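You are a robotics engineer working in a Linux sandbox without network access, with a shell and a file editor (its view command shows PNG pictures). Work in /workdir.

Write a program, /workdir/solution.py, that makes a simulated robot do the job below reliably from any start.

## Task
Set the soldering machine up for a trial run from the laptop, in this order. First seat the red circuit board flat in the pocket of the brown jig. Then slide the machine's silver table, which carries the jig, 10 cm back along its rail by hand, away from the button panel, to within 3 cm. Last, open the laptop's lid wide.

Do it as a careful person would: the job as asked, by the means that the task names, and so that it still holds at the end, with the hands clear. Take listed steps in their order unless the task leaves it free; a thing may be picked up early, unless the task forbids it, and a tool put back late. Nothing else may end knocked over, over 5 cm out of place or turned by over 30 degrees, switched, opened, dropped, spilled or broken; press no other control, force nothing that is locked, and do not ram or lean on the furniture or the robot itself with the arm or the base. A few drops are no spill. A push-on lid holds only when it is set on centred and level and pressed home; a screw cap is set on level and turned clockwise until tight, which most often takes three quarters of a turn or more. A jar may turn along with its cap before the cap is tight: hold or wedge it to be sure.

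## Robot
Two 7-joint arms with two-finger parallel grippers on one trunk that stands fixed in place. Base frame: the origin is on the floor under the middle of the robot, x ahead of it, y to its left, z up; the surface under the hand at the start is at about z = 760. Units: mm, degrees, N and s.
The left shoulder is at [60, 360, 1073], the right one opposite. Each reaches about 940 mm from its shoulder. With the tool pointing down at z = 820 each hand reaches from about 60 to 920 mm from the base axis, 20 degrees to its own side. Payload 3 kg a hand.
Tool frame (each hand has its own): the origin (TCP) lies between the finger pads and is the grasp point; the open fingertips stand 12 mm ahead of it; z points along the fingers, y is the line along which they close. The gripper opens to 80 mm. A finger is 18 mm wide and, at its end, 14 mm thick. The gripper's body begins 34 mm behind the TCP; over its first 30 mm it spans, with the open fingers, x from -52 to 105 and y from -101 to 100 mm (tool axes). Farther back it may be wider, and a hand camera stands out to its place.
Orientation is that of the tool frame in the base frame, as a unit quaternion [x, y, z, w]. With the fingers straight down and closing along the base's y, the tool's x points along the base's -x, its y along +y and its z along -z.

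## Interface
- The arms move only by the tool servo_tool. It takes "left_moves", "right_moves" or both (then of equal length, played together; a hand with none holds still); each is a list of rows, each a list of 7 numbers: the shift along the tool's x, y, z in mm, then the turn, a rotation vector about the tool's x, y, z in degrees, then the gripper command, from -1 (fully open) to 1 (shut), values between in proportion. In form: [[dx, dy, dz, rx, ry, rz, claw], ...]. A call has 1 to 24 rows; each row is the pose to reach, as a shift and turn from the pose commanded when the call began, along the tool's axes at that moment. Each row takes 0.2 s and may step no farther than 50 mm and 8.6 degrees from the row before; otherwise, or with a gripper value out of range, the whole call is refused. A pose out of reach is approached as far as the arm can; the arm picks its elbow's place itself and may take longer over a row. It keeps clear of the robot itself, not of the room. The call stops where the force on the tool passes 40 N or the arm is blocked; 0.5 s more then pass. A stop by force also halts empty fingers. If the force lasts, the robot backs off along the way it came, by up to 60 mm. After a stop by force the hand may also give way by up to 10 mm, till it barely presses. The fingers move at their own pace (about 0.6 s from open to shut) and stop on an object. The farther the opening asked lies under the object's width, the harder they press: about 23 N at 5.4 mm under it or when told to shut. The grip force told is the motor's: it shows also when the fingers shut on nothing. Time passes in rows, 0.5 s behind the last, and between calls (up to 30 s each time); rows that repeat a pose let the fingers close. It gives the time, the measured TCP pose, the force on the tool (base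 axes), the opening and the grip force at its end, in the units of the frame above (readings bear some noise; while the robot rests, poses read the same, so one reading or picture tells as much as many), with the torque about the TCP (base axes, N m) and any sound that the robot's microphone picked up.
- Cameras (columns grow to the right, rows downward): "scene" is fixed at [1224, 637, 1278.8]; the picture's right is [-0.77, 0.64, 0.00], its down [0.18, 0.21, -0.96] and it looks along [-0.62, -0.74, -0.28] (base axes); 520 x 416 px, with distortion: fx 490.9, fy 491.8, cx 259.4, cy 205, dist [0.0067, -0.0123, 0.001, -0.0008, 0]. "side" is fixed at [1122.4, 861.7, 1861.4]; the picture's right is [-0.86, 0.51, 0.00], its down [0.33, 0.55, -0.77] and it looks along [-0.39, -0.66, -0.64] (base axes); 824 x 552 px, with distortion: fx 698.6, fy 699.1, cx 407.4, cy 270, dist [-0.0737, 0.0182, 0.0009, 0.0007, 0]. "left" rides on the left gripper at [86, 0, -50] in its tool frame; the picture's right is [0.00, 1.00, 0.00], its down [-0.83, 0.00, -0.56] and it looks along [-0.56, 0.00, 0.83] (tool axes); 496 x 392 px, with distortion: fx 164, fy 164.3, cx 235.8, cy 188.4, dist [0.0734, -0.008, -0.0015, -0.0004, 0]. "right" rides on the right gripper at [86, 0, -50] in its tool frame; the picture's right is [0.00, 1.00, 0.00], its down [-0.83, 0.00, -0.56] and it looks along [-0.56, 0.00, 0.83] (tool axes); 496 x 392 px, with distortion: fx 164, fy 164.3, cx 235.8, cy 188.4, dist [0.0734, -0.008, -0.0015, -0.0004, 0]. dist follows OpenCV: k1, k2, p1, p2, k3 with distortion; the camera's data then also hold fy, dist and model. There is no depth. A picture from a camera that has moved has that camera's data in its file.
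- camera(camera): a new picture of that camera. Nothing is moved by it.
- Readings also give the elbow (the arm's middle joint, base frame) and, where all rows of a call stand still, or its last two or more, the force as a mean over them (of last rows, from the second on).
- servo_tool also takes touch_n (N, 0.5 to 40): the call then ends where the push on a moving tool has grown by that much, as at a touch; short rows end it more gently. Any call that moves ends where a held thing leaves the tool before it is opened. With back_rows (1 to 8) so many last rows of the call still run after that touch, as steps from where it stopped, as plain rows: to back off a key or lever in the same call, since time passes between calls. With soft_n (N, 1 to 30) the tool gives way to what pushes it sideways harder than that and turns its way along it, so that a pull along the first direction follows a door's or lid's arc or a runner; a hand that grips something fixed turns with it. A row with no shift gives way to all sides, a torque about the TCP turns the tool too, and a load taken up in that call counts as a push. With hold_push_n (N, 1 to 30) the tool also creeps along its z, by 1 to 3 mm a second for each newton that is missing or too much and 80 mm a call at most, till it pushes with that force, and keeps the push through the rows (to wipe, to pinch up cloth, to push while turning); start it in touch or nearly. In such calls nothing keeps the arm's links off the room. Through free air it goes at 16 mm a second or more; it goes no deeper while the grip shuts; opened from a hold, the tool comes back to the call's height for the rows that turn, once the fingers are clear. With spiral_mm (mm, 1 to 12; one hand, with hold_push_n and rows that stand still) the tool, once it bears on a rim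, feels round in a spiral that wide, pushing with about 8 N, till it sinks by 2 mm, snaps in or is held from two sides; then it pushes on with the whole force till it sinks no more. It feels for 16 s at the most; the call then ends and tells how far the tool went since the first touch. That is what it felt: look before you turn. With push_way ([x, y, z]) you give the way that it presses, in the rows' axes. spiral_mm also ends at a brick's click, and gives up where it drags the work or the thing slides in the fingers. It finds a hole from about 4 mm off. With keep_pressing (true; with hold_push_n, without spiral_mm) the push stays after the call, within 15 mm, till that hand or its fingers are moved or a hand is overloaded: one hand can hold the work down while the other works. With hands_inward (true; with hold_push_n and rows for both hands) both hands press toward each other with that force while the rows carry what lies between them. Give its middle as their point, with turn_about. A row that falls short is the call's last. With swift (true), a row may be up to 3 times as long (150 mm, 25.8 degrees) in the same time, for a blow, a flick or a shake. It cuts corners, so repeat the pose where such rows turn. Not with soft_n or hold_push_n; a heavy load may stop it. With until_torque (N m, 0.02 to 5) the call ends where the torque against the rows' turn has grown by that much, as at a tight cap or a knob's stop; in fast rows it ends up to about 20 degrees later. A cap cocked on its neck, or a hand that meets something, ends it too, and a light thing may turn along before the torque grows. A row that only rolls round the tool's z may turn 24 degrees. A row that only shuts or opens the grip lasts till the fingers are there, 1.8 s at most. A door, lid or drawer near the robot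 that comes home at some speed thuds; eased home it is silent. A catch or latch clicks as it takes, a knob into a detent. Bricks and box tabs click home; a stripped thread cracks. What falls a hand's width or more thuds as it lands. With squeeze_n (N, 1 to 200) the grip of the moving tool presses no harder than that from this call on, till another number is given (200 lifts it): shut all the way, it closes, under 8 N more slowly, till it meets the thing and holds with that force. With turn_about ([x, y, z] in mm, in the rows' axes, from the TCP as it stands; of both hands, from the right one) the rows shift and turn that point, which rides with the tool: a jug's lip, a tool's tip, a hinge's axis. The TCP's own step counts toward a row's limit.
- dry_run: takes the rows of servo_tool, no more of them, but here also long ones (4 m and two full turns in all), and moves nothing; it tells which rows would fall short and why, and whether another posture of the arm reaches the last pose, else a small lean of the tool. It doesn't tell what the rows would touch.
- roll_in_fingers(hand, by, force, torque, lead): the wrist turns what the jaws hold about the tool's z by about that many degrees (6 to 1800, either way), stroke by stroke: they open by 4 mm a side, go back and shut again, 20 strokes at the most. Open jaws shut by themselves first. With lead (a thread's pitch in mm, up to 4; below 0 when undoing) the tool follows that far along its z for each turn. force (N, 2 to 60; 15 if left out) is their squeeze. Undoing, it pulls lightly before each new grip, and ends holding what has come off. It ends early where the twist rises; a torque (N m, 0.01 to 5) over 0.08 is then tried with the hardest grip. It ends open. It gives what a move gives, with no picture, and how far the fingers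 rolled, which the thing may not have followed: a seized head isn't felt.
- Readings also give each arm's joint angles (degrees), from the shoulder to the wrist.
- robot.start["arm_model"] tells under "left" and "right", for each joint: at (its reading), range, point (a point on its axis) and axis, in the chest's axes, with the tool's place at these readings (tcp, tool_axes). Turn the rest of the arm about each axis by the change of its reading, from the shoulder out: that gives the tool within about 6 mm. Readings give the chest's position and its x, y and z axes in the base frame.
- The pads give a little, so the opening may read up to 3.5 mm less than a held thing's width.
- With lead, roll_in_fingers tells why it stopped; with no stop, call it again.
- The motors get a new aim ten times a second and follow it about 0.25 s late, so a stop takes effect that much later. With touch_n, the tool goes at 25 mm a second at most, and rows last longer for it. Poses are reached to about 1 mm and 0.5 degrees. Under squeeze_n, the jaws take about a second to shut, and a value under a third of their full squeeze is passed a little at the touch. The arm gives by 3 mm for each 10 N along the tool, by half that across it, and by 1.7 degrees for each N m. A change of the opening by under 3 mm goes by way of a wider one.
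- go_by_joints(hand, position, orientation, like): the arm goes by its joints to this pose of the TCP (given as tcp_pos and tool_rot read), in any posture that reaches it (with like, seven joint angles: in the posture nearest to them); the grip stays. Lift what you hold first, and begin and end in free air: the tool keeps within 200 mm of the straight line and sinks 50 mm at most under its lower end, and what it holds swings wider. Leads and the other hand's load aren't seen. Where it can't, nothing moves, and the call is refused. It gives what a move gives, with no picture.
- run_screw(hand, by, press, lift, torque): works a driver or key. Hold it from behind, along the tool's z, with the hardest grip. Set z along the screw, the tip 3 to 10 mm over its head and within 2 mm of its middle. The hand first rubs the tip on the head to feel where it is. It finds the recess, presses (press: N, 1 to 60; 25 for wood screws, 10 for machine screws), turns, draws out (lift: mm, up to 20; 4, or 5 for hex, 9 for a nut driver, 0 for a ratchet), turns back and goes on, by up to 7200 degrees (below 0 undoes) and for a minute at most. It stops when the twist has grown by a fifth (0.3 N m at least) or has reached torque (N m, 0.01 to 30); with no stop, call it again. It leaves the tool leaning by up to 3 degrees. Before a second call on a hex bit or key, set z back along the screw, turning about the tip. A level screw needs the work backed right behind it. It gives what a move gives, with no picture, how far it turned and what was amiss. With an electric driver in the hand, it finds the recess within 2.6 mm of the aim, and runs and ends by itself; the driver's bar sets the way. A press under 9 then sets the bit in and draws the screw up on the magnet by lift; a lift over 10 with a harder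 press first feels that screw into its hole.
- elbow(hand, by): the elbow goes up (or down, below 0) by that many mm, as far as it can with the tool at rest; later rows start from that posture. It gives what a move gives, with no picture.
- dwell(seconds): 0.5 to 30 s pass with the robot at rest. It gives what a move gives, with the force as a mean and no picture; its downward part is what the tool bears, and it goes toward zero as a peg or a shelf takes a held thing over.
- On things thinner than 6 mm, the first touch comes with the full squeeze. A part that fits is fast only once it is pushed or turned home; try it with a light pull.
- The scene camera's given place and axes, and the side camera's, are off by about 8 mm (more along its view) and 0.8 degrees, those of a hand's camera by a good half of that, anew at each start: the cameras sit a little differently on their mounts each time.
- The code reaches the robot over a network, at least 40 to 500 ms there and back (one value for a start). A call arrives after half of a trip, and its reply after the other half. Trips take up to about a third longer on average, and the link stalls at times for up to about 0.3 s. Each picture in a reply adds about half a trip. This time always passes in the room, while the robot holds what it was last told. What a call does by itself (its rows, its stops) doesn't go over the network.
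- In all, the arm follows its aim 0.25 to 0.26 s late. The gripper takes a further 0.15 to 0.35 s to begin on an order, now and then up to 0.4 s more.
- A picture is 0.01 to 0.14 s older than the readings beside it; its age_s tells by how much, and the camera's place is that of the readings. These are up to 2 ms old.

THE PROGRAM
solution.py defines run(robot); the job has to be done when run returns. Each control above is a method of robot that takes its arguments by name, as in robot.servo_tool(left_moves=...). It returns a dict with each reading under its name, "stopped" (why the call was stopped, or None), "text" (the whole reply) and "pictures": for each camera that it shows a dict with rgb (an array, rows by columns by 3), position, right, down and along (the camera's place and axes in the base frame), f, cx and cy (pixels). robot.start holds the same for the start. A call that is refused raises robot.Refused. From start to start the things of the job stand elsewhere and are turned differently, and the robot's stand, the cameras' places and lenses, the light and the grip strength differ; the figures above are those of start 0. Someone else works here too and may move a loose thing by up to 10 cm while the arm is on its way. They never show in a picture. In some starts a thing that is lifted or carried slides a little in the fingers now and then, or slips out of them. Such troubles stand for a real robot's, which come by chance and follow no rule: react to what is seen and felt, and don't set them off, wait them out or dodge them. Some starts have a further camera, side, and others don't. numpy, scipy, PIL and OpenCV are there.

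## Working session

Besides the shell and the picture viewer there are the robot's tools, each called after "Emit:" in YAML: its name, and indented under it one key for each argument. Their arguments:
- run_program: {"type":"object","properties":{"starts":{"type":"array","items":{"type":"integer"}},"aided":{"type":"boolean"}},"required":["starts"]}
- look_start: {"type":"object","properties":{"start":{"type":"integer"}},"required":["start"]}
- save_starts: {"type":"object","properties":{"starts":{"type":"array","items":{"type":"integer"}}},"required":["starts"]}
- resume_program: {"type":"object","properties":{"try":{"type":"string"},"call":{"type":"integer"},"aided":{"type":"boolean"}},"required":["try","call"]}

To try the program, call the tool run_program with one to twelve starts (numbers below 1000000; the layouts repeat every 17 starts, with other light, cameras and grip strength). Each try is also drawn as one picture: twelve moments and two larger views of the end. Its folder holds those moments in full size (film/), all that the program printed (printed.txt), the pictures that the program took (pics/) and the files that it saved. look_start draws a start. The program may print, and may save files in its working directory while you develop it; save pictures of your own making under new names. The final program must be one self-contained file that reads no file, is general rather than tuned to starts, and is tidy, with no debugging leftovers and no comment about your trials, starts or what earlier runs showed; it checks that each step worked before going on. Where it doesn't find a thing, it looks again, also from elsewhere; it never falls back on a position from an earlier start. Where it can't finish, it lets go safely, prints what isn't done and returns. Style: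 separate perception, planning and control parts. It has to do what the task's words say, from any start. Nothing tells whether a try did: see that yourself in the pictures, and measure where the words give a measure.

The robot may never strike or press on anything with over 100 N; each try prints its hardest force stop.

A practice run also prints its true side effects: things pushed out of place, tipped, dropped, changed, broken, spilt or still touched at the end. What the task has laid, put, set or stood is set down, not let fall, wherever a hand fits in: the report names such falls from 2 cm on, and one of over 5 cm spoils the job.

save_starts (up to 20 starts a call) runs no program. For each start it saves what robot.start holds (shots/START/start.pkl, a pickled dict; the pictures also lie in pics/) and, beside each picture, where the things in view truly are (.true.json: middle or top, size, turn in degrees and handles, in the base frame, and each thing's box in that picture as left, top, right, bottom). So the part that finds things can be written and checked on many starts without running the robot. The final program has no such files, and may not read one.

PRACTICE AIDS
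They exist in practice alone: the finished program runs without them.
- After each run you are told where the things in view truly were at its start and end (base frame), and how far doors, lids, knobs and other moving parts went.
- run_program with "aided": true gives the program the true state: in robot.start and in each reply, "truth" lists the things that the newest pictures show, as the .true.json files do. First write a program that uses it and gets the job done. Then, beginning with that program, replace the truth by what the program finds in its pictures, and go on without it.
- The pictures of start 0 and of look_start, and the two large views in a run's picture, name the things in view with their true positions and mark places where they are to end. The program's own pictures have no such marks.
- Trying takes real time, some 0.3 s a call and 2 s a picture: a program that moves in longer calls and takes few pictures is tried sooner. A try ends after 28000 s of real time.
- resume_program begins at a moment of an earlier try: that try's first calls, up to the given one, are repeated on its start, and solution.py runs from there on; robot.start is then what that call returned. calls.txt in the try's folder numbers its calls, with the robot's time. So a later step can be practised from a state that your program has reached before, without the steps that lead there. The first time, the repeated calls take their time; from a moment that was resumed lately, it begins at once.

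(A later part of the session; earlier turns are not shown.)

```bash
cd /workdir; for s in 112 113 114 115; do echo == $s; grep -E "DROP|down|free|seat|Not|hand|spot None" runs/017_start$s/log.txt | sed 's/tilt 0.00//g' | cut -c1-100 | head -32; done
```

```text
== 112
DBG down [0. 0. 0.] [387.95  97.85 771.23] yaw -79.12 tilt 0.08 6.5 [-0.02, -0.04, 0.0] [-0.1, -0.3,
DBG DROP [ 594.  238. 1015.] ([602.0, 245.0, 766.0], -86.0, 0)
DBG seat None
DBG down [0. 0. 0.] [601.76 245.13 771.62] yaw 3.84 tilt 0.25 6.0 [-0.01, 0.02, 0.01] [-0.2, 1.0, 0.
DBG DROP [ 634.  242. 1013.] ([621.0, 234.0, 765.0], -112.0, 178)
DBG seat None
DBG down [-32.   0.   0.] None None [0.14, -0.05, 0.05] [-1.3, -0.4, 3.1] [589.9 248.3 774.3]
DBG down [-32.   0.   0.] None None [0.11, -0.07, 0.08] [-2.2, 0.3, 2.5] [589.6 245.8 774. ]
DBG down [-32.   0.   0.] None None [0.16, -0.05, 0.07] [-0.6, -0.4, 2.3] [591.7 247.2 774.1]
DBG down [-32.   0.   0.] None None [0.12, -0.04, 0.03] [-2.2, -0.9, 3.9] [590.5 246.8 774. ]
DBG down [-32.   0.   0.] None None [0.16, -0.11, 0.08] [-1.5, 0.3, 4.8] [590.3 246.3 773.9]
DBG down [-32.   0.   0.] None None [0.12, -0.03, 0.03] [-1.0, 0.2, 2.4] [590.8 246.8 774.1]
DBG down [-32.   0.   0.] None None [0.13, -0.06, 0.05] [-1.4, 0.0, 2.8] [590.5 247.5 774. ]
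DBG down [-32.   0.   0.] None None [0.09, -0.04, 0.03] [-0.9, -0.2, 3.6] [589.4 246.5 774.2]
DBG down [-32.   0.   0.] None None [0.09, -0.07, 0.02] [-1.1, 0.8, 2.7] [588.9 247.2 774. ]
DBG down [-32.   0.   0.] None None [0.1, -0.07, 0.06] [-0.6, 0.1, 1.6] [590.4 246.9 774.3]
DBG down [-32.   0.   0.] None None [0.12, -0.07, 0.07] [0.3, 0.2, 3.0] [590.5 246.5 773.9]
DBG down [-32.   0.   0.] None None [0.15, -0.02, 0.0] [-0.2, 0.6, 3.0] [590.4 247.1 774.2]
DBG down [-32.   0.   0.] None None [0.1, -0.05, 0.05] [-0.7, 0.8, 2.7] [588. 246. 774.]
DBG down [-32.   0.   0.] None None [0.16, -0.04, -0.02] [0.3, 2.2, 1.0] [590.6 246.6 773.8]
DBG down [-32.   0.   0.] None None [0.16, -0.01, 0.07] [-1.9, -1.3, 3.0] [590.1 245.4 773.8]
DBG down [-32.   0.   0.] None None [0.14, -0.07, 0.05] [-0.9, -0.1, 2.6] [587.3 245.8 774.1]
DBG down [-32.   0.   0.] None None [0.15, -0.04, 0.0] [-0.8, -0.1, 2.9] [589.9 246.5 774. ]
DBG down [-32.   0.   0.] None None [0.15, -0.07, 0.06] [-1.0, 0.4, 2.6] [589.5 245.8 774.1]
DBG down [-32.   0.   0.] None None [0.13, -0.09, 0.07] [-1.0, 0.4, 2.7] [590.5 246.8 774. ]
DBG down [-32.   0.   0.] None None [0.11, -0.08, 0.07] [-0.9, -0.4, 2.9] [589.4 247.1 773.9]
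DBG down [-32.   0.   0.] None None [0.13, -0.06, 0.07] [-1.0, 0.1, 2.6] [589.  246.3 773.9]
DBG down [-32.   0.   0.] None None [0.13, -0.02, 0.06] [-0.6, -0.6, 2.0] [588.9 245.8 774.1]
Not done: seat the board, slide the table back, open the laptop (the board would not go into the poc
== 113
DBG down [0. 0. 0.] [301.02 133.55 771.68] yaw 40.47 tilt 0.16 5.9 [-0.01, -0.03, 0.0] [0.2, 0.7, 1.
DBG down [0. 0. 0.] [568.13 206.35 772.97] yaw 6.66 tilt 2.32 6.8 [0.02, -0.03, 0.01] [0.0, 0.7, 0.6
DBG DROP [ 644.  235. 1012.] ([652.0, 231.0, 766.0], 90.0, 0)
DBG seat None
DBG down [-20.   0.  12.] [650.83 231.56 771.33] yaw 0.74 tilt 0.22 7.4 [0.02, 0.02, 0.0] [-0.2, -0.
DBG down [0. 0. 0.] [605.69 265.47 771.71] yaw -3.12 tilt 0.23 2.5 [0.08, -0.02, -0.08] [2.0, -0.5, 
DBG down [20.  0. 12.] [605.64 265.69 771.38] yaw -3.14 tilt 0.29 8.3 [0.03, 0.01, -0.01] [-0.8, -0.
DBG down [0. 0. 0.] [613.62 289.24 771.79] yaw 2.24 tilt 0.24 3.6 [0.14, 0.06, 0.0] [-0.6, 0.2, 2.9]
DBG down [0. 0. 0.] [585.73 317.19 772.16] yaw 23.84 tilt 0.92 6.2 [0.01, -0.02, -0.01] [-0.2, 0.0, 
DBG DROP [ 640.  283. 1013.] ([613.0, 258.0, 765.0], 155.0, 178)
DBG seat None
DBG spot None
DBG spot None
DBG free [611.57 258.17 763.98] yaw 65.03 tilt 1.52 [591.57 258.06 775.98] yaw -160.28  [568.24 249.
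DBG free [611.19 257.08 763.78] yaw 64.99 tilt 1.50 [591.19 256.97 775.78] yaw -160.29  [567.66 248.
DBG free [611.24 256.18 763.96] yaw 64.84 tilt 1.55 [591.24 256.07 775.96] yaw -160.34  [567.52 248.
DBG free [610.93 254.95 763.78] yaw 64.84 tilt 1.49 [590.93 254.84 775.78] yaw -160.33  [567.   247.
DBG free [610.71 253.99 763.82] yaw 64.80 tilt 1.56 [590.71 253.88 775.82] yaw -160.35  [566.62 247.
DBG free [606.89 250.99 763.85] yaw 65.00 tilt 1.57 [586.89 250.88 775.85] yaw -160.29  [562.46 245.
DBG free [607.13 250.23 763.93] yaw 64.77 tilt 1.53 [587.13 250.13 775.93] yaw -160.36  [562.58 245.
DBG free [607.02 249.31 763.98] yaw 64.62 tilt 1.51 [587.02 249.2  775.98] yaw -160.40  [562.36 245.
DBG free [607.05 248.82 763.95] yaw 64.25 tilt 1.57 [587.05 248.72 775.95] yaw -160.51  [562.32 245.
DBG free [607.11 248.13 763.92] yaw 63.94 tilt 1.48 [587.11 248.03 775.92] yaw -160.60  [562.31 244.
DBG free [604.84 242.69 763.93] yaw 56.56 tilt 1.56 [584.84 242.58 775.93] yaw -151.57  [559.86 243.
DBG free [601.6  232.51 763.91] yaw 43.12 tilt 1.55 [581.6  232.4  775.91] yaw -158.29  [558.59 242.
DBG down [-20.   0.   1.] [596.08 229.05 764.08] yaw 36.39 tilt 1.25 3.1 [-0.12, -0.09, -0.02] [-1.7
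DBG down [0. 0. 0.] [421.9   68.53 775.68] yaw -88.15 tilt 7.47 6.4 [-0.01, 0.03, 0.0] [0.0, 0.4, 0.
DBG DROP [ 612.  239. 1011.] ([642.0, 238.0, 766.0], 90.0, 0)
DBG seat None
DBG down [-20.   0.   0.] [641.05 238.61 772.  ] yaw 0.19 tilt 0.28 7.3 [-0.01, 0.05, -0.02] [0.7, 0
DBG DROP [ 692.  230. 1013.] ([761.0, 220.0, 974.0], 90.0, 10)
DBG seat None
== 114
DBG down [0. 0. 0.] [239.28 169.04 771.58] yaw -3.22 tilt 0.20 6.3 [-0.01, 0.02, 0.0] [0.2, 0.3, -0.
DBG down [0. 0. 0.] [577.59 362.56 771.53] yaw 0.44 tilt 0.21 2.4 [0.14, -0.01, -0.01] [0.0, -0.2, 2
DBG down [20.  0.  0.] [577.77 362.23 771.69] yaw 0.42 tilt 0.11 2.4 [0.13, 0.0, 0.0] [-0.2, 0.2, 3.
DBG down [0. 2. 0.] [577.79 362.67 771.58] yaw 0.56 tilt 0.18 1.6 [0.19, 0.04, 0.06] [-1.7, 0.7, 2.5
DBG down [ 0. -2.  0.] [577.35 363.05 771.56] yaw 0.62 tilt 0.24 3.0 [0.14, -0.01, 0.0] [-0.5, 0.0, 
DBG down [-20.   0.   0.] [577.59 362.83 771.49] yaw 0.65 tilt 0.21 2.7 [0.16, 0.0, 0.03] [-1.5, -0.
DBG down [32.  0.  0.] [577.65 362.41 771.42] yaw 0.68 tilt 0.23 3.1 [0.11, 0.03, -0.1] [0.7, -0.6, 
DBG down [-32.   0.   0.] [577.52 363.13 771.41] yaw 0.57 tilt 0.26 6.4 [0.03, 0.01, 0.02] [0.0, -0.
DBG DROP [ 634.  334. 1012.] ([519.0, 416.0, 766.0], -136.0, 0)
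DBG seat None
DBG spot None
DBG down [0. 0. 0.] [518.37 416.59 771.55] yaw -45.35 tilt 0.19 6.3 [-0.01, 0.0, -0.02] [-0.2, 0.2, 
DBG DROP [ 624.  338. 1013.] ([650.0, 335.0, 766.0], -90.0, 0)
DBG seat None
DBG down [-20.   0.   0.] [649.19 335.1  771.66] yaw 0.64 tilt 0.19 7.3 [-0.03, -0.02, -0.01] [-0.7,
DBG DROP [ 725.  324. 1013.] ([761.0, 322.0, 974.0], -94.0, 10)
DBG seat None
DBG down [0. 0. 0.] [760.74 322.06 979.2 ] yaw -3.69 tilt 9.30 5.4 [0.16, -0.04, 0.04] [-0.5, 0.0, 3
DBG DROP [ 605.  323. 1014.] ([616.0, 324.0, 766.0], -90.0, 0)
DBG seat None
DBG down [0. 0. 0.] [615.46 324.14 771.61] yaw 0.79 tilt 0.20 6.3 [0.01, 0.0, 0.0] [0.2, 0.1, -0.3] 
DBG seat [-1.02  0.31  0.09] yaw -0.05 tilt 0.27
Not done: slide the table back, open the laptop (stress end).
== 115
DBG down [0. 0. 0.] [444.75 -61.51 771.13] yaw -79.59 tilt 0.22 7.5 [0.01, 0.01, -0.01] [0.7, 0.7, 0
DBG DROP [ 675.  333. 1009.] ([623.0, 340.0, 765.0], 29.0, 178)
DBG seat None
DBG free [621.94 339.9  762.46] yaw -61.03 tilt 1.61 [601.94 339.91 774.46] yaw 161.69  [577.09 342.
DBG down [-20.   0.   0.] [597.53 358.2  764.37] yaw -34.73 tilt 1.34 -2.9 [0.09, -0.08, 0.0] [-0.3,
DBG down [-32.   0.   0.] [596.87 358.72 764.77] yaw -34.97 tilt 1.34 -1.5 [0.1, -0.05, -0.03] [0.8,
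DBG free [597.94 356.48 763.72] yaw -34.48 tilt 1.54 [597.94 356.48 775.72] yaw 180.00  [583.79 335.
DBG down [-20.   0.   0.] [594.81 356.46 764.7 ] yaw -35.15 tilt 1.50 3.4 [-0.05, 0.07, -0.04] [-0.8
DBG DROP [ 631.  355. 1012.] ([596.0, 342.0, 766.0], 132.0, 0)
DBG seat None
DBG down [-20.   0.  12.] [595.43 341.35 770.84] yaw 42.03 tilt 0.49 7.0 [0.02, 0.02, 0.01] [0.2, 0.
DBG DROP [ 677.  324. 1012.] ([571.0, 458.0, 776.0], -6.0, 172)
DBG seat None
DBG spot None
DBG spot None
DBG down [0. 0. 0.] [570.23 457.34 773.54] yaw 84.72 tilt 7.58 2.3 [0.02, 0.11, 0.02] [1.1, 0.0, 2.6
DBG hand 0.3828079322741822 70.7 71.2 None
DBG down [0. 0. 0.] [443.56 -59.21 771.08] yaw -80.11 tilt 0.17 7.9 [-0.01, 0.01, 0.0] [0.3, -0.7, -
DBG DROP [ 703.  329. 1010.] ([631.0, 315.0, 767.0], -85.0, 2)
DBG seat None
DBG down [ 0.  0. 14.] [629.9  315.43 772.27] yaw 5.20 tilt 2.07 7.7 [-0.03, 0.0, -0.01] [-0.3, -0.1
DBG seat [-0.26  0.04  0.45] yaw 0.33 tilt 0.67
Not done: slide the table back, open the laptop (stress end).
```

```bash
cd /workdir && wc -l src/*.py && cat src/a_head.py src/c_plan.py
```

```text
  107 src/a_head.py
  358 src/b_perc.py
  220 src/c_plan.py
   89 src/d_ctrl.py
  399 src/e_job.py
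 1173 total
"""Set the soldering machine up: seat the red board, slide the table back, open the laptop.

The left hand does the board and the table, the right hand the laptop.  Everything is found with
the hand cameras and by touch.  Units are mm, degrees and N, in the robot's base frame.
"""
import itertools
from dataclasses import dataclass

import cv2
import numpy as np
from scipy.optimize import least_squares
from scipy.spatial.transform import Rotation

UP = np.array([0.0, 0.0, 1.0])
BENCH_Z = 760.0

# Shapes of the things.  A size is (along the thing's x, along its y).
BOARD_SIZE = (88.0, 72.0)
BOARD_HEIGHT = 12.0
BOARD_THICKNESS = 2.8
BOARD_CORNERS = np.array([(1, 1, 0), (-1, 1, 0), (-1, -1, 0), (1, -1, 0)]) * (*BOARD_SIZE, 0) / 2
JIG_SIZE = (114.0, 95.0)
POCKET_SIZE = (91.3, 75.4)
JIG_NOTCHES = (15.0, 23.0)
JIG_HEIGHT = 32.0
TABLE_HEIGHT = 180.0
LID_SIZE = (212.0, 318.0)
LID_THICKNESS = 8.0
LAPTOP_HEIGHT = 35.0
HINGE_RADIUS = 203.5
HINGE_DEPTH = 5.0
SCREEN_SIZE = (171.0, 298.0)
SCREEN_RADIUS = 108.5

# The gripper, in its tool frame.
FINGERTIP = 12.0
FINGER_WIDTH = 18.0
FINGER_THICKNESS = 14.0
FULL_GAP = 80.0
CAMERA_PLACE = (86.0, 0.0, -50.6)
BODY_CORNERS = np.array(list(itertools.product((-52.0, 105.0), (-101.0, 101.0), (-34.0, -64.0))))


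class Failure(Exception):
    """A step could not be done."""


@dataclass(frozen=True)
class Pose:
    """A place and an orientation."""
    pos: np.ndarray
    rot: Rotation

    @staticmethod
    def level(pos, yaw):
        return Pose(np.array(pos, float), Rotation.from_euler("z", yaw, degrees=True))

    @property
    def yaw(self):
        x = self.axis(0)
        return float(np.degrees(np.arctan2(x[1], x[0])))

    @property
    def tilt(self):
        return float(np.degrees(np.arccos(min(1.0, abs(self.axis(2)[2])))))

    def axis(self, index):
        return self.rot.as_matrix()[:, index]

    def at(self, local):
        return self.pos + self.rot.apply(local)

    def levelled(self):
        return Pose.level(self.pos, self.yaw)

    def shifted(self, shift):
        return Pose(self.pos + shift, self.rot)

    def at_height(self, height):
        return Pose(np.array([*self.pos[:2], height]), self.rot)

    def backed(self, distance):
        return self.shifted(-distance * self.axis(2))

    def inverse(self):
        return Pose(-self.rot.inv().apply(self.pos), self.rot.inv())

    def __mul__(self, other):
        return Pose(self.at(other.pos), self.rot * other.rot)

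    def distance(self, other):
        return float(np.linalg.norm(self.pos - other.pos))

    def angle(self, other):
        return float(np.degrees((self.rot.inv() * other.rot).magnitude()))


def facing(thing, yaw):
    """Of a symmetric thing's two poses half a turn apart, the one whose yaw is nearer to `yaw`."""
    if np.cos(np.radians(thing.yaw - yaw)) >= 0:
        return thing
    return thing * Pose.level((0, 0, 0), 180)


def lid_pose(hinge, angle):
    """The lid's frame at an opening angle: the hinge's frame, turned about its y."""
    return hinge * Pose(np.zeros(3), Rotation.from_euler("y", angle, degrees=True))


# ======================================================================================
# Planning
# ======================================================================================

SHOULDERS = {"left": np.array([60.0, 360.0]), "right": np.array([60.0, -360.0])}
PANEL_FRONT = -97.0
STOP_BUTTON_SIDE = -240.0
STOP_BUTTON_LENGTH = 20.0
GRIP_DEPTH = 7.0
CARRY_HEIGHT = 36.0
LOW_CARRY_Z = BENCH_Z + 90.0
FREE_SPOT = np.array([-205.0, 25.0, 0.0])
FINGER_STAGGER = 28.0
TABLE_TRAVEL = 100.0
TABLE_EDGE_DEPTH = JIG_HEIGHT + 6.0
LID_GOAL = 127.0
LID_WIDE = 117.0
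LID_CATCH_SIDE = -100.0
LID_CATCH_LEAN = 15.0
LID_CATCH_ANGLE = 7.0
LID_FIRST_LIFT = 34.0
LID_HOOK_DEPTH = 13.0
LOWER_PAD_TIP = np.array([0.0, FULL_GAP / 2, FINGERTIP])


def hand_turn(lean=0.0, roll=0.0):
    """Fingers down in a thing's frame, then leant towards its x and rolled about their own length."""
    return Rotation.from_euler("YZ", (180.0 - lean, roll), degrees=True)


def hand_at(frame, place, yaw=0.0, lean=0.0, roll=0.0, point=(0.0, 0.0, 0.0)):
    """The tool pose that puts a point of the tool at a place in a thing's frame."""
    turn = Rotation.from_euler("z", yaw, degrees=True) * hand_turn(lean, roll)
    return frame * Pose(np.array(place, float) - turn.apply(point), turn)


def hand_down(x, y, z, yaw=0.0):
    return hand_at(Pose.level((x, y, z), yaw), (0, 0, 0))


REST = {"left": hand_down(480, 330, 1150), "right": hand_down(540, -480, 1180)}
HANDOVER = hand_at(Pose.level((420, 0, 970), -90), (0, 0, 0), lean=90)
JIG_LOOKOUTS = [hand_down(560, y, 1180) for y in (240, 100, 400, -50)]
BOARD_LOOKOUTS = [hand_down(x, y, 1090) for x, y in ((300, 0), (460, 200), (380, -140), (620, 220), (760, 220),
                                                     (520, 400), (560, -40))]
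LAPTOP_LOOKOUTS = [hand_down(x, y, 1120) for x, y in ((620, -280), (620, -420), (560, -150), (480, -330))]


def calibration_poses(jig):
    """Views of the jig that differ enough in orientation to tell how the camera is mounted."""
    return [hand_at(jig, (10, 10, 50), yaw=45), hand_at(jig, (0, 0, 78), lean=20),
            hand_at(jig, (10, -10, 50), yaw=-45), hand_at(jig, (10, 0, 45))]


def for_wrist(board, side):
    """The board's pose with its x in the half circle that this side's wrist turns to with ease."""
    heading = np.degrees(np.arctan2(*(board.pos[:2] - SHOULDERS[side])[::-1]))
    return facing(board, min(0.0, heading + 5.0) if side == "left" else max(0.0, heading - 5.0))


def over_board(board, height, along=0.0, across=0.0, lean=0.0):
    """Open fingers at both long edges of the board, their tips `height` short of its upper face."""
    return hand_at(board, (along, across, 0), lean=lean, point=(0, 0, FINGERTIP + height))


def body_is_clear(tool, machine):
    """Whether the gripper's body keeps off the things on the bench and off the machine's panel.

    `machine` is the pose of the jig on the table at its front stop.
    """
    corners = tool.at(BODY_CORNERS)
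    low, high = machine.inverse().at(corners).min(0), machine.inverse().at(corners).max(0)
    at_stop_button = low[1] < STOP_BUTTON_SIDE and high[0] > PANEL_FRONT - STOP_BUTTON_LENGTH
    at_panel = (high[0] > PANEL_FRONT or at_stop_button) and low[2] < 5 - JIG_HEIGHT
    return corners[:, 2].min() > BENCH_Z + 22 and not at_panel


def can_rest_at(board, machine):
    """Whether something could bear the board there: the bench or a tray, the table or the jig."""
    lowest = board.at(BOARD_CORNERS)[:, 2].min()
    behind_panel = machine.inverse().at(board.pos)[0] - PANEL_FRONT
    on_bench = behind_panel < 20 and -20 < lowest - BENCH_Z < 50
    return on_bench or (behind_panel > -20 and -45 < lowest - machine.pos[2] < 35)


def viewpoint(board, height, machine):
    """A pose with the fingers down, `height` above the board's highest corner, from which to see it."""
    top = np.array([*board.pos[:2], board.at(BOARD_CORNERS)[:, 2].max()])
    if top[2] > machine.pos[2] - 45:
        top[2] = max(top[2], machine.pos[2] - 10)
    poses = [over_board(Pose.level(top, board.yaw), height)]
    poses += [over_board(Pose.level(top, machine.yaw), height, -back) for back in range(0, 120, 20)]
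    return next((pose for pose in poses if body_is_clear(pose, machine)), poses[-1])


def grips(board, machine):
    """Ways to grip the board, as arguments of over_board, the best first."""
    uphill = 1 if board.axis(0)[2] > 0 else -1
    places = [(0, 0), (20 * uphill, 0), (0, 2.5), (0, -2.5), (-20 * uphill, 0), (32 * uphill, 0), (-32 * uphill, 0)]
    upright = float(np.degrees(np.arcsin(board.axis(0)[2])))
    leans = (0.0, -upright / 2, -upright, 12 - upright, -12 - upright)
    for along, across in places:
        for lean in leans:
            if body_is_clear(over_board(board, -GRIP_DEPTH, along, across, lean), machine):
                yield along, across, lean
                break


def grip_depth(held):
    """How far the fingertips reach beyond the board's upper face, for its pose in the tool frame."""
    tips = [(side * FINGER_WIDTH / 2, 0, FINGERTIP) for side in (-0.6, 0.6)]
    return -held.inverse().at(tips)[:, 2].min()


def carry_route(tool, held, jig):
    """Low over the bench to the machine's front, up, and in over the jig."""
    over_jig = to_seat(tool, tool * held, jig, CARRY_HEIGHT)
    front = over_jig.shifted(jig.rot.apply(FREE_SPOT))
    if jig.inverse().at(tool.pos)[0] > FREE_SPOT[0]:
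        return [tool.at_height(max(tool.pos[2], over_jig.pos[2])), over_jig]
    return [tool.at_height(LOW_CARRY_Z), front.at_height(LOW_CARRY_Z), front, over_jig]


def off_the_panel(board, machine):
    """The shift and the turn that bring a board near the panel towards where it can be gripped."""
    way = (machine.at(FREE_SPOT) - board.pos) * (1, 1, 0)
    return way * min(1.0, 25.0 / np.linalg.norm(way)), -seat_error(board, machine).yaw


def dragging_stroke(board, machine, shift, turn):
    """First and last pose of fingertips that drag the board, turning it as far as the panel leaves room."""
    for back, share in ((0, 0.5), (20, 0.5), (20, 0.3), (20, 0.15), (20, 0), (30, 0), (40, 0)):
        spot = Pose.level(board.pos - back * machine.axis(0), machine.yaw)
        first, last = (hand_at(spot, (0, 0, 0), side * share * turn, point=(0, 0, FINGERTIP)) for side in (-1, 1))
        if body_is_clear(first, machine) and body_is_clear(last.shifted(shift), machine):
            break
    return first, last.shifted(shift)


def other_face(board):
    return board * Pose(-BOARD_THICKNESS * UP, Rotation.from_euler("x", 180, degrees=True))


def second_grip(board, first):
    """Where the other hand can grip the board beside the fingers of the first."""
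    along = board.inverse().at(first.pos)[0]
    return over_board(board, -GRIP_DEPTH, along - np.copysign(FINGER_STAGGER, along))


def to_seat(tool, board, jig, height):
    """The tool pose that brings the board over the pocket, level, its top `height` above the rim."""
    return jig.shifted(height * UP) * facing(board, jig.yaw).inverse() * tool


def seat_error(board, jig):
    """The board's pose in the jig's frame."""
    return facing(jig.inverse() * board, 0.0)


def corner_miss(error):
    """How far the board's worst corner is from its place in the pocket, seen from above."""
    return float(np.abs(error.at(BOARD_CORNERS) - BOARD_CORNERS)[:, :2].max())


def is_seated(error):
    return corner_miss(error) < 3.0 and error.tilt < 1.4 and error.pos[2] < 2.0


def coaxing_path(board, jig):
    """For fingertips on a board that hangs on the rim: over the pocket, and round in a small circle."""
    contact = over_board(board, 0.0)
    over = to_seat(contact, board, jig, seat_error(board, jig).pos[2])
    circle = [over.shifted(1.5 * np.array([np.cos(a), np.sin(a), 0])) for a in np.arange(9) * np.pi / 4]
    return glide(contact, over, 8) + circle + [over]


def at_table_edge(jig, distance):
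    """Shut fingertips at the height of the table's plate, at a distance in front of the jig."""
    return hand_at(jig, (-JIG_SIZE[0] / 2 - distance, 0, -TABLE_EDGE_DEPTH), lean=20,
                   point=(-FINGER_WIDTH / 2, 0, FINGERTIP))


def at_lid_edge(edge, x, z, lean=LID_CATCH_LEAN):
    """The open hand with the tip of its lower pad at (x, z) from a point on the shut lid's front edge."""
    return hand_at(edge, (x, 0, z), lean=lean, roll=-90, point=LOWER_PAD_TIP)


def hinge_of(edge):
    return edge * Pose.level((HINGE_RADIUS, 0, -HINGE_DEPTH), 0)


def hooking_lid(edge, angle):
    """The hand that bears the lid at an angle: first on its pad, later with its tip on the bezel."""
    lean = np.interp(angle, (10, 35, 90, 130), (30, 33, 52, 62))
    lid = lid_pose(hinge_of(edge), angle)
    rim = edge.inverse().at(lid.at((-HINGE_RADIUS, 0, HINGE_DEPTH - LID_THICKNESS)))
    slope = np.radians(min(lean, 90 - angle))
    return at_lid_edge(edge, rim[0] + LID_HOOK_DEPTH * np.sin(slope), rim[2] - LID_HOOK_DEPTH * np.cos(slope), lean)


def lid_lookouts(hinge):
    return [hand_at(hinge, (-170, -190, 160), yaw=35, lean=30), hand_at(hinge, (-170, 0, 270), lean=20)]


def glide(start, goal, count):
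    """So many evenly spaced poses on the straight way to the goal."""
    swing = (start.rot.inv() * goal.rot).as_rotvec()
    return [Pose(start.pos + share * (goal.pos - start.pos), start.rot * Rotation.from_rotvec(share * swing))
            for share in np.arange(1, count + 1) / count]


def interpolate(start, goals, step, turn):
    """Poses along straight lines through the goals, no more than `step` and `turn` apart."""
    poses = []
    for goal in goals:
        poses += glide(start, goal, int(max(start.distance(goal) / step, start.angle(goal) / turn)) + 1)
        start = goal
    return poses
```

```bash
cd /workdir && cat src/d_ctrl.py src/e_job.py
```

```text
# ======================================================================================
# Control
# ======================================================================================

MAX_ROWS = 24


class Arm:
    """One arm with its gripper and its hand camera."""

    def __init__(self, robot, readings, side):
        self.robot, self.readings, self.side = robot, readings, side
        self.opening = FULL_GAP
        picture = readings["pictures"].get(side) or robot.camera(camera=side)["pictures"][side]
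        self.eye = Eye(picture, self.pose)

    def read(self, name):
        return self.readings[f"{self.side}_{name}"]

    @property
    def pose(self):
        return Pose(np.array(self.read("tcp_pos"), float), Rotation.from_quat(self.read("tool_rot")))

    @property
    def gap(self):
        return self.read("finger_gap")

    def look(self):
        return View(self.robot.camera(camera=self.side)["pictures"][self.side], self.eye, self.pose, self.gap)

    def _rows(self, origin, poses):
        claw = 1.0 - 2.0 * self.opening / FULL_GAP
        steps = [origin.inverse() * pose for pose in poses]
        return {f"{self.side}_moves": [[*step.pos.tolist(), *step.rot.as_rotvec(degrees=True).tolist(), claw]
                                       for step in steps]}

    def play(self, poses, **options):
        """Go through closely spaced poses.  True unless the arm was stopped on the way."""
        origin = self.pose
        for first in range(0, len(poses), MAX_ROWS):
            part = poses[first:first + MAX_ROWS]
            self.readings.update(self.robot.servo_tool(**self._rows(origin, part), **options))
            if self.readings["stopped"]:
                return False
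            origin = part[-1]
        return True

    def move(self, *goals, step=45.0, turn=8.0, **options):
        """Go through the goals in straight lines and come to rest.  True unless stopped."""
        return self.play(interpolate(self.pose, goals, step, turn) + [goals[-1]], **options)

    def travel(self, *goals):
        """Go through free air, in another posture if the straight way is beyond the joints."""
        goal = goals[-1]
        if not self.move(*goals):
            raise Failure(f"the {self.side} arm was stopped: {self.readings['stopped']}")
        if not self.is_at(goal):
            self.move(goal)
        if not self.is_at(goal):
            try:
                self.readings.update(self.robot.go_by_joints(hand=self.side, position=goal.pos.tolist(),
                                                             orientation=goal.rot.as_quat().tolist()))
            except self.robot.Refused:
                pass
        return self.is_at(goal)

    def is_at(self, goal):
        return self.pose.distance(goal) < 6.0 and self.pose.angle(goal) < 3.0

    def feel(self, goal, force=2.5, step=3.0):
        """Go slowly towards the goal.  True if something was touched on the way."""
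        return not self.move(goal, step=step, turn=2.0, touch_n=force)

    def shift(self, vector, step=20.0):
        return self.move(self.pose.shifted(vector), step=step)

    def rise_to(self, height):
        if self.pose.pos[2] < height:
            self.shift((height - self.pose.pos[2]) * UP, step=40.0)

    def press(self, poses, way, force):
        """Go through the poses while pushing in a direction with a steady force."""
        return self.play(poses, hold_push_n=force, push_way=self.pose.rot.inv().apply(way).tolist())

    def set_opening(self, opening):
        self.opening = opening
        self.play([self.pose])


# ======================================================================================
# The job
# ======================================================================================

ATTEMPTS = 14


class BoardLost(Exception):
    """The board is not where it was, or not in the fingers: it has to be found anew."""


def holds_board(arm):
    return arm.opening < BOARD_SIZE[1] and abs(arm.gap - BOARD_SIZE[1]) < 5.0


def let_go(arm):
    """Open the hand, first setting down what it holds, and draw it clear."""
    if holds_board(arm):
        arm.feel(arm.pose.at_height(BENCH_Z), step=2.5)
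    arm.set_opening(FULL_GAP)
    arm.move(arm.pose.backed(50), step=20.0)


def park(arm):
    if not arm.is_at(REST[arm.side]):
        arm.set_opening(FULL_GAP)
        arm.travel(arm.pose.backed(70), REST[arm.side])


def find_jig(arm):
    """Find the jig, and calibrate the hand's camera on it."""
    for lookout in JIG_LOOKOUTS:
        arm.travel(lookout)
        jig = spot_jig(arm.look())
        if jig is None:
            continue
        arm.travel(hand_at(jig, (-10, 0, 100)))
        views = [arm.look()]
        jig = measure_jig(views[0], jig)
        if jig is not None:
            for pose in calibration_poses(jig):
                arm.travel(pose)
                views.append(arm.look())
            jig = calibrate_on_jig(views, jig)
        if jig is not None:
            print('DBG jig', ps(jig), arm.eye.mount.round(2))
            return jig
        arm.rise_to(lookout.pos[2])
    raise Failure("the jig was not found")


def find_board(arm, machine, lookouts):
    """Find the board and hover over it."""
    heights = (BENCH_Z, machine.pos[2] - JIG_HEIGHT, machine.pos[2])
    for lookout in lookouts:
        arm.rise_to(machine.pos[2] + 60)
        arm.travel(lookout)
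        centres = [np.array([*lookout.pos[:2], height + BOARD_HEIGHT]) for height in heights]
        rough = search_board(arm.look(), centres, 440, lambda pose: can_rest_at(pose, machine))
        print('DBG spot', ps(rough))
        board = rough and close_in_on_board(arm, rough, machine)
        if board:
            return board
    raise Failure("the red board was not found")


def close_in_on_board(arm, board, machine):
    """Come down over the board in stages, looking each time, until it lies still under the fingers."""
    far, near = 110.0, 22.0
    height = far
    for _ in range(8):
        board = for_wrist(board, arm.side)
        goal = viewpoint(board, height, machine)
        if np.linalg.norm((goal.pos - arm.pose.pos)[:2]) > 25 or goal.angle(arm.pose) > 20:
            arm.rise_to(goal.pos[2] + 30)
            arm.travel(goal.at_height(arm.pose.pos[2]))
        arm.travel(goal)
        seen = measure_board(arm.look(), board, 145, 180)
        seen = seen if seen and can_rest_at(seen, machine) else None
        print('DBG close', height, ps(seen))
        if seen and height == near and seen.distance(board) < 6 and seen.angle(board) < 4:
            return seen
        if not seen and height == far:
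            break
        board, height = (seen, near) if seen else (board, far)
    return None


def drag_board(arm, contact, path, opening):
    """Press both fingertips on the board at `contact`, and draw it along a path by friction."""
    arm.set_opening(opening)
    arm.travel(contact.shifted(18 * UP))
    arm.feel(contact.shifted(-5 * UP))
    rise = arm.pose.pos[2] - contact.pos[2]
    arm.press([pose.shifted(rise * UP) for pose in [contact] * 4 + path], -UP, 6.0)
    arm.shift(18 * UP)
    arm.set_opening(FULL_GAP)


def reach_round_board(arm, board, machine):
    """Bring the open fingers down on both sides of the board.  Gives the board's pose as seen then.

    If the panel, or a thing under one finger, bars every grip, the board is dragged away from it.
    """
    shift, turn = off_the_panel(board, machine)
    for grip in grips(board, machine):
        above = over_board(board, 5.0, *grip)
        if arm.pose.angle(above) > 3 or arm.pose.distance(above) > 25:
            arm.feel(over_board(board, 25.0, *grip), step=5.0)
        if arm.feel(above, step=5.0) or arm.feel(above) or arm.feel(over_board(board, -GRIP_DEPTH, *grip)):
            arm.press([arm.pose] * 5, arm.pose.axis(2), 3.0)
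        view = arm.look()
        seen = measure_board(view, board, 12)
        print('DBG down', np.round(grip), ps(seen), seen and round(grip_depth(arm.pose.inverse() * seen), 1), arm.read("torque"), arm.read("contact_force"), arm.pose.pos)
        if seen is None or seen.distance(board) > 4:
            raise BoardLost
        if grip_depth(arm.pose.inverse() * seen) > (1.0 if shows_parts(view, seen) else 3.5):
            return seen
        shift, turn = -25.0 * np.sign(board.axis(0) @ arm.read("torque")) * board.levelled().axis(1), 0.0
        arm.move(above)
    first, last = dragging_stroke(board, machine, shift, turn)
    print('DBG free', ps(board), ps(first), ps(last))
    arm.travel(arm.pose.at_height(first.pos[2] + 40), first.shifted(40 * UP))
    drag_board(arm, first, glide(first, last, 20), 48.0)
    raise BoardLost


def carry(arm, *goals, step=40.0):
    arrived = holds_board(arm) and arm.move(*goals, step=step)
    if not holds_board(arm):
        raise BoardLost
    if not arrived:
        raise Failure(f"the board could not be carried: {arm.readings['stopped']}")


def pick_board(arm, board, machine):
    """Grip the board by its long edges and lift it.

    Gives its pose in the tool frame, and whether it is the wrong way up.
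    """
    board = reach_round_board(arm, board, machine)
    held = arm.pose.inverse() * board
    arm.set_opening(0.0)
    carry(arm, arm.pose.shifted(30 * UP), step=15.0)
    view = arm.look()
    held = board_in_hand(view, held)
    return held, shows_parts(view, view.tool * held)


def turn_board_over(holder, other, held, place):
    """Pass the board to the other hand, which lays it on a free place of the bench, its other face up."""
    try:
        carry(holder, holder.pose.at_height(max(holder.pose.pos[2], HANDOVER.pos[2])), HANDOVER)
        board = other_face(holder.pose * board_in_hand(holder.look(), held))
        grip = second_grip(board, holder.pose)
        if other.travel(grip.backed(120), grip.backed(25)) and not other.feel(grip):
            other.set_opening(0.0)
        print('DBG hand', other.pose.distance(grip), other.gap, holder.gap, other.readings['stopped'])
        if holds_board(other):
            holder, other, held = other, holder, other.pose.inverse() * board
        park(other)
        laid = for_wrist(place, holder.side) * held.inverse()
        carry(holder, laid.at_height(HANDOVER.pos[2]), laid.shifted(15 * UP))
        let_go(holder)
    finally:
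        for arm in (other, holder):
            if not holds_board(arm):
                park(arm)


def sight_board_and_jig(arm, held, jig):
    """One picture tells how the board sits in the fingers and where the jig is behind it."""
    if not holds_board(arm):
        raise BoardLost
    view = arm.look()
    held = board_in_hand(view, held)
    view.hide((view.tool * held).at([corner - depth * UP for corner in BOARD_CORNERS for depth in (0, 6)]))
    seen = remeasure_jig(view, jig, JIG_OUTLINE)
    return held, seen.at_height(jig.pos[2]) if seen else jig


def lower_board(arm, jig, held):
    """Line the board up with the pocket while lowering it until the fingertips are at the rim, and let go."""
    held, jig = sight_board_and_jig(arm, held, jig)
    for clearance, tolerance in ((10.0, 1.2), (2.0, 0.55)):
        for _ in range(6):
            arm.feel(to_seat(arm.pose, arm.pose * held, jig, grip_depth(held) + clearance), force=4.0, step=4.0)
            held, jig = sight_board_and_jig(arm, held, jig)
            error = seat_error(arm.pose * held, jig)
            print('DBG lower', clearance, ps(error), round(corner_miss(error), 2), bool(arm.readings['stopped']))
            if corner_miss(error) < tolerance and error.pos[2] < grip_depth(held) + clearance + 1.0:
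                break
    arm.set_opening(BOARD_SIZE[1] + 3.5)
    arm.shift(15 * UP, step=8.0)
    arm.set_opening(FULL_GAP)
    return jig


def settle_board(arm, jig):
    """Look at the jig from above, and coax a board that hangs on its rim into the pocket.

    Gives the jig's pose, and whether the board lies flat in it.
    """
    for tries_left in (3, 2, 1, 0):
        arm.rise_to(jig.pos[2] + 35)
        arm.travel(hand_at(jig, (10, 0, 50)))
        view = arm.look()
        jig = remeasure_jig(view, jig, JIG_OUTSIDE) or measure_jig(view, jig) or jig
        board = measure_board(view, jig, 16)
        print('DBG seat', ps(board and seat_error(board, jig)))
        if not board or corner_miss(seat_error(board, jig)) > 10:
            break
        if is_seated(seat_error(board, jig)):
            return jig, True
        if tries_left:
            drag_board(arm, over_board(board, 0.0), coaxing_path(board, jig), 25.0)
    return jig, False


def seat_board(arm, helper, machine):
    """Put the board into the pocket, fetching it anew whenever it is lost.  Gives the jig's pose."""
    jig, lookouts, first_place = machine, BOARD_LOOKOUTS, None
    for _ in range(ATTEMPTS):
        board = find_board(arm, machine, lookouts)
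        first_place = first_place or board.levelled().at_height(BENCH_Z + BOARD_HEIGHT)
        try:
            held, wrong_way_up = pick_board(arm, board, machine)
            if wrong_way_up:
                turn_board_over(arm, helper, held, first_place)
            else:
                carry(arm, *carry_route(arm.pose, held, jig))
                jig = lower_board(arm, jig, held)
        except BoardLost:
            print('DBG lost', arm.gap, arm.pose.pos)
            let_go(arm)
        lookouts = [hand_down(*arm.pose.pos[:2], 1060), *BOARD_LOOKOUTS]
        if machine.inverse().at(arm.pose.pos)[0] > PANEL_FRONT:
            jig, seated = settle_board(arm, jig)
            if seated:
                return jig
    raise Failure("the board would not go into the pocket")


def touch_table_edge(arm, jig):
    """Bring the shut fingers down in front of the table, and forward until they meet its edge."""
    arm.opening = 0.0
    for distance in (45, 70):
        before_edge = at_table_edge(jig, distance)
        arm.travel(before_edge.shifted(75 * UP))
        if not arm.feel(before_edge, step=5.0) and arm.feel(at_table_edge(jig, 5)):
            return
        arm.rise_to(before_edge.pos[2] + 75)
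    raise Failure("the table's edge was not felt")


def push_table(arm, jig, way):
    """Push the table back by its front edge.  Gives the pose at which the jig should be then."""
    touch_table_edge(arm, jig)
    start, back = arm.pose.pos, jig.axis(0)
    for _ in range(2):
        if not arm.shift((way - (arm.pose.pos - start) @ back) * back, step=6.0):
            break
    expected = jig.shifted(((arm.pose.pos - start) @ back) * back)
    arm.shift(-25 * back)
    arm.shift(80 * UP, step=40.0)
    arm.opening = FULL_GAP
    return expected


def refind_jig(arm, expected):
    """The jig's pose after a push, found by way of the board in it."""
    for place, reach in (((-5, 0, 60), 25), ((-50, 0, 130), 120)):
        arm.travel(hand_at(expected, place))
        view = arm.look()
        board = measure_board(view, expected, reach)
        jig = board and remeasure_jig(view, board.levelled().at_height(expected.pos[2]), JIG_OUTSIDE)
        if jig:
            return jig
    raise Failure("the jig was not found again after the push")


def slide_table(arm, start):
    """Slide the table back, measuring its way on the jig, and see that the board is still seated."""
    jig, travel = start, 0.0
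    for _ in range(4):
        jig = refind_jig(arm, push_table(arm, jig, TABLE_TRAVEL - travel))
        travel = start.inverse().at(jig.pos)[0]
        print('DBG way', travel)
        if travel > TABLE_TRAVEL - 8.0:
            break
    if abs(travel - TABLE_TRAVEL) > 25.0:
        raise Failure(f"the table went {travel:.0f} mm")
    if not settle_board(arm, jig)[1]:
        raise Failure("the board came out of its seat")


def find_laptop(arm):
    """Find the shut laptop.  Gives the point of its lid's front edge where the finger is to catch it."""
    for lookout in LAPTOP_LOOKOUTS:
        arm.travel(lookout)
        lid = measure_laptop(arm.look())
        if lid:
            arm.travel(hand_at(lid, (-LID_SIZE[0] / 2, 0, 215)))
            lid = measure_laptop(arm.look())
        if lid:
            print('DBG lid', ps(lid))
            return (lid * Pose.level((-LID_SIZE[0] / 2, LID_CATCH_SIDE, 0), 0)).at_height(BENCH_Z + LAPTOP_HEIGHT)
    raise Failure("the laptop was not found")


def feel_lid_edge(arm, edge):
    """Touch the lid's top and then its front face.  Gives the edge as felt, or None."""
    heel = LOWER_PAD_TIP + (0, FINGER_THICKNESS, 0)
    arm.travel(at_lid_edge(edge, 35, 90), at_lid_edge(edge, 35, 45))
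    if not (arm.feel(at_lid_edge(edge, 35, 14), step=5.0) or arm.feel(at_lid_edge(edge, 35, -4), step=2.5)):
        return None
    edge = edge.shifted(edge.inverse().at(arm.pose.at(heel))[2] * UP)
    in_front = at_lid_edge(edge, -28, -7)
    arm.move(at_lid_edge(edge, 30, 14), at_lid_edge(edge, -28, 14), step=20.0)
    if arm.feel(in_front, step=4.0) or arm.feel(in_front) or not arm.feel(at_lid_edge(edge, 22, -7)):
        return None
    print('DBG edge', ps(edge), edge.inverse().at(arm.pose.at(LOWER_PAD_TIP)))
    return edge.shifted((edge.inverse().at(arm.pose.at(LOWER_PAD_TIP))[0] + 0.8) * edge.axis(0))


def catch_lid(arm, edge, force):
    """Raise the lid a little with the pad pressed on its edge.  True if the finger then gets under it."""
    arm.press([arm.pose] * 6, edge.axis(0), force)
    arm.press(glide(arm.pose, arm.pose.shifted(LID_FIRST_LIFT * UP), 18), edge.axis(0), force)
    under = hooking_lid(edge, LID_CATCH_ANGLE)
    arm.shift(-20 * edge.axis(0), step=10.0)
    arm.move(under.shifted(-26 * edge.axis(0)), step=10.0, turn=4.0)
    if arm.feel(under, force=3.0):
        print('DBG blocked', edge.inverse().at(arm.pose.at(LOWER_PAD_TIP)))
        arm.shift(-20 * edge.axis(0))
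        return False
    return True


def swing_lid(arm, edge, start):
    """Follow the lid's arc from an angle to the goal, and draw the hand back."""
    arc = [hooking_lid(edge, angle) for angle in np.arange(start, LID_GOAL + 1, 2.0)]
    arm.move(*arc, step=15.0, turn=4.0)
    print('DBG arc', arm.pose.distance(arc[-1]), arm.readings['stopped'], arm.read('joint angles'))
    arm.move(arm.pose.backed(130), step=20.0)


def inspect_lid(arm, edge):
    """How far the lid stands open, or None if its screen is not seen."""
    hinge = hinge_of(edge) * Pose.level((0, -LID_CATCH_SIDE, 0), 0)
    for lookout in lid_lookouts(hinge):
        arm.travel(lookout)
        angle = measure_lid_angle(arm.look(), hinge)
        print('DBG angle', angle, ps(hinge))
        if angle:
            return angle
    return None


def open_laptop(arm):
    """Open the lid wide: from shut, or on from where an earlier swing has left it."""
    edge = angle = None
    for force in (9.0, 11.0, 13.0, 13.0):
        if angle:
            start = angle - 12.0
            arm.travel(hooking_lid(edge, start).backed(70))
            arm.feel(hooking_lid(edge, start), step=5.0)
        else:
            start = LID_CATCH_ANGLE
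            edge = feel_lid_edge(arm, find_laptop(arm))
            if not (edge and catch_lid(arm, edge, force)):
                arm.shift(120 * UP, step=30.0)
                continue
        swing_lid(arm, edge, start)
        angle = inspect_lid(arm, edge)
        if angle and angle >= LID_WIDE:
            return
    raise Failure("the lid would not open wide")


def run(robot):
    readings = dict(robot.start)
    left, right = Arm(robot, readings, "left"), Arm(robot, readings, "right")
    undone = ["seat the board", "slide the table back", "open the laptop"]
    try:
        right.travel(REST["right"])
        jig = seat_board(left, right, find_jig(left))
        undone.pop(0)
        slide_table(left, jig)
        undone.pop(0)
        park(left)
        open_laptop(right)
        print("Done: the board is seated, the table is slid back and the laptop is open.")
    except (Failure, robot.Refused) as reason:
        for arm in (left, right):
            let_go(arm)
        print(f"Not done: {', '.join(undone)} ({reason}).")
```

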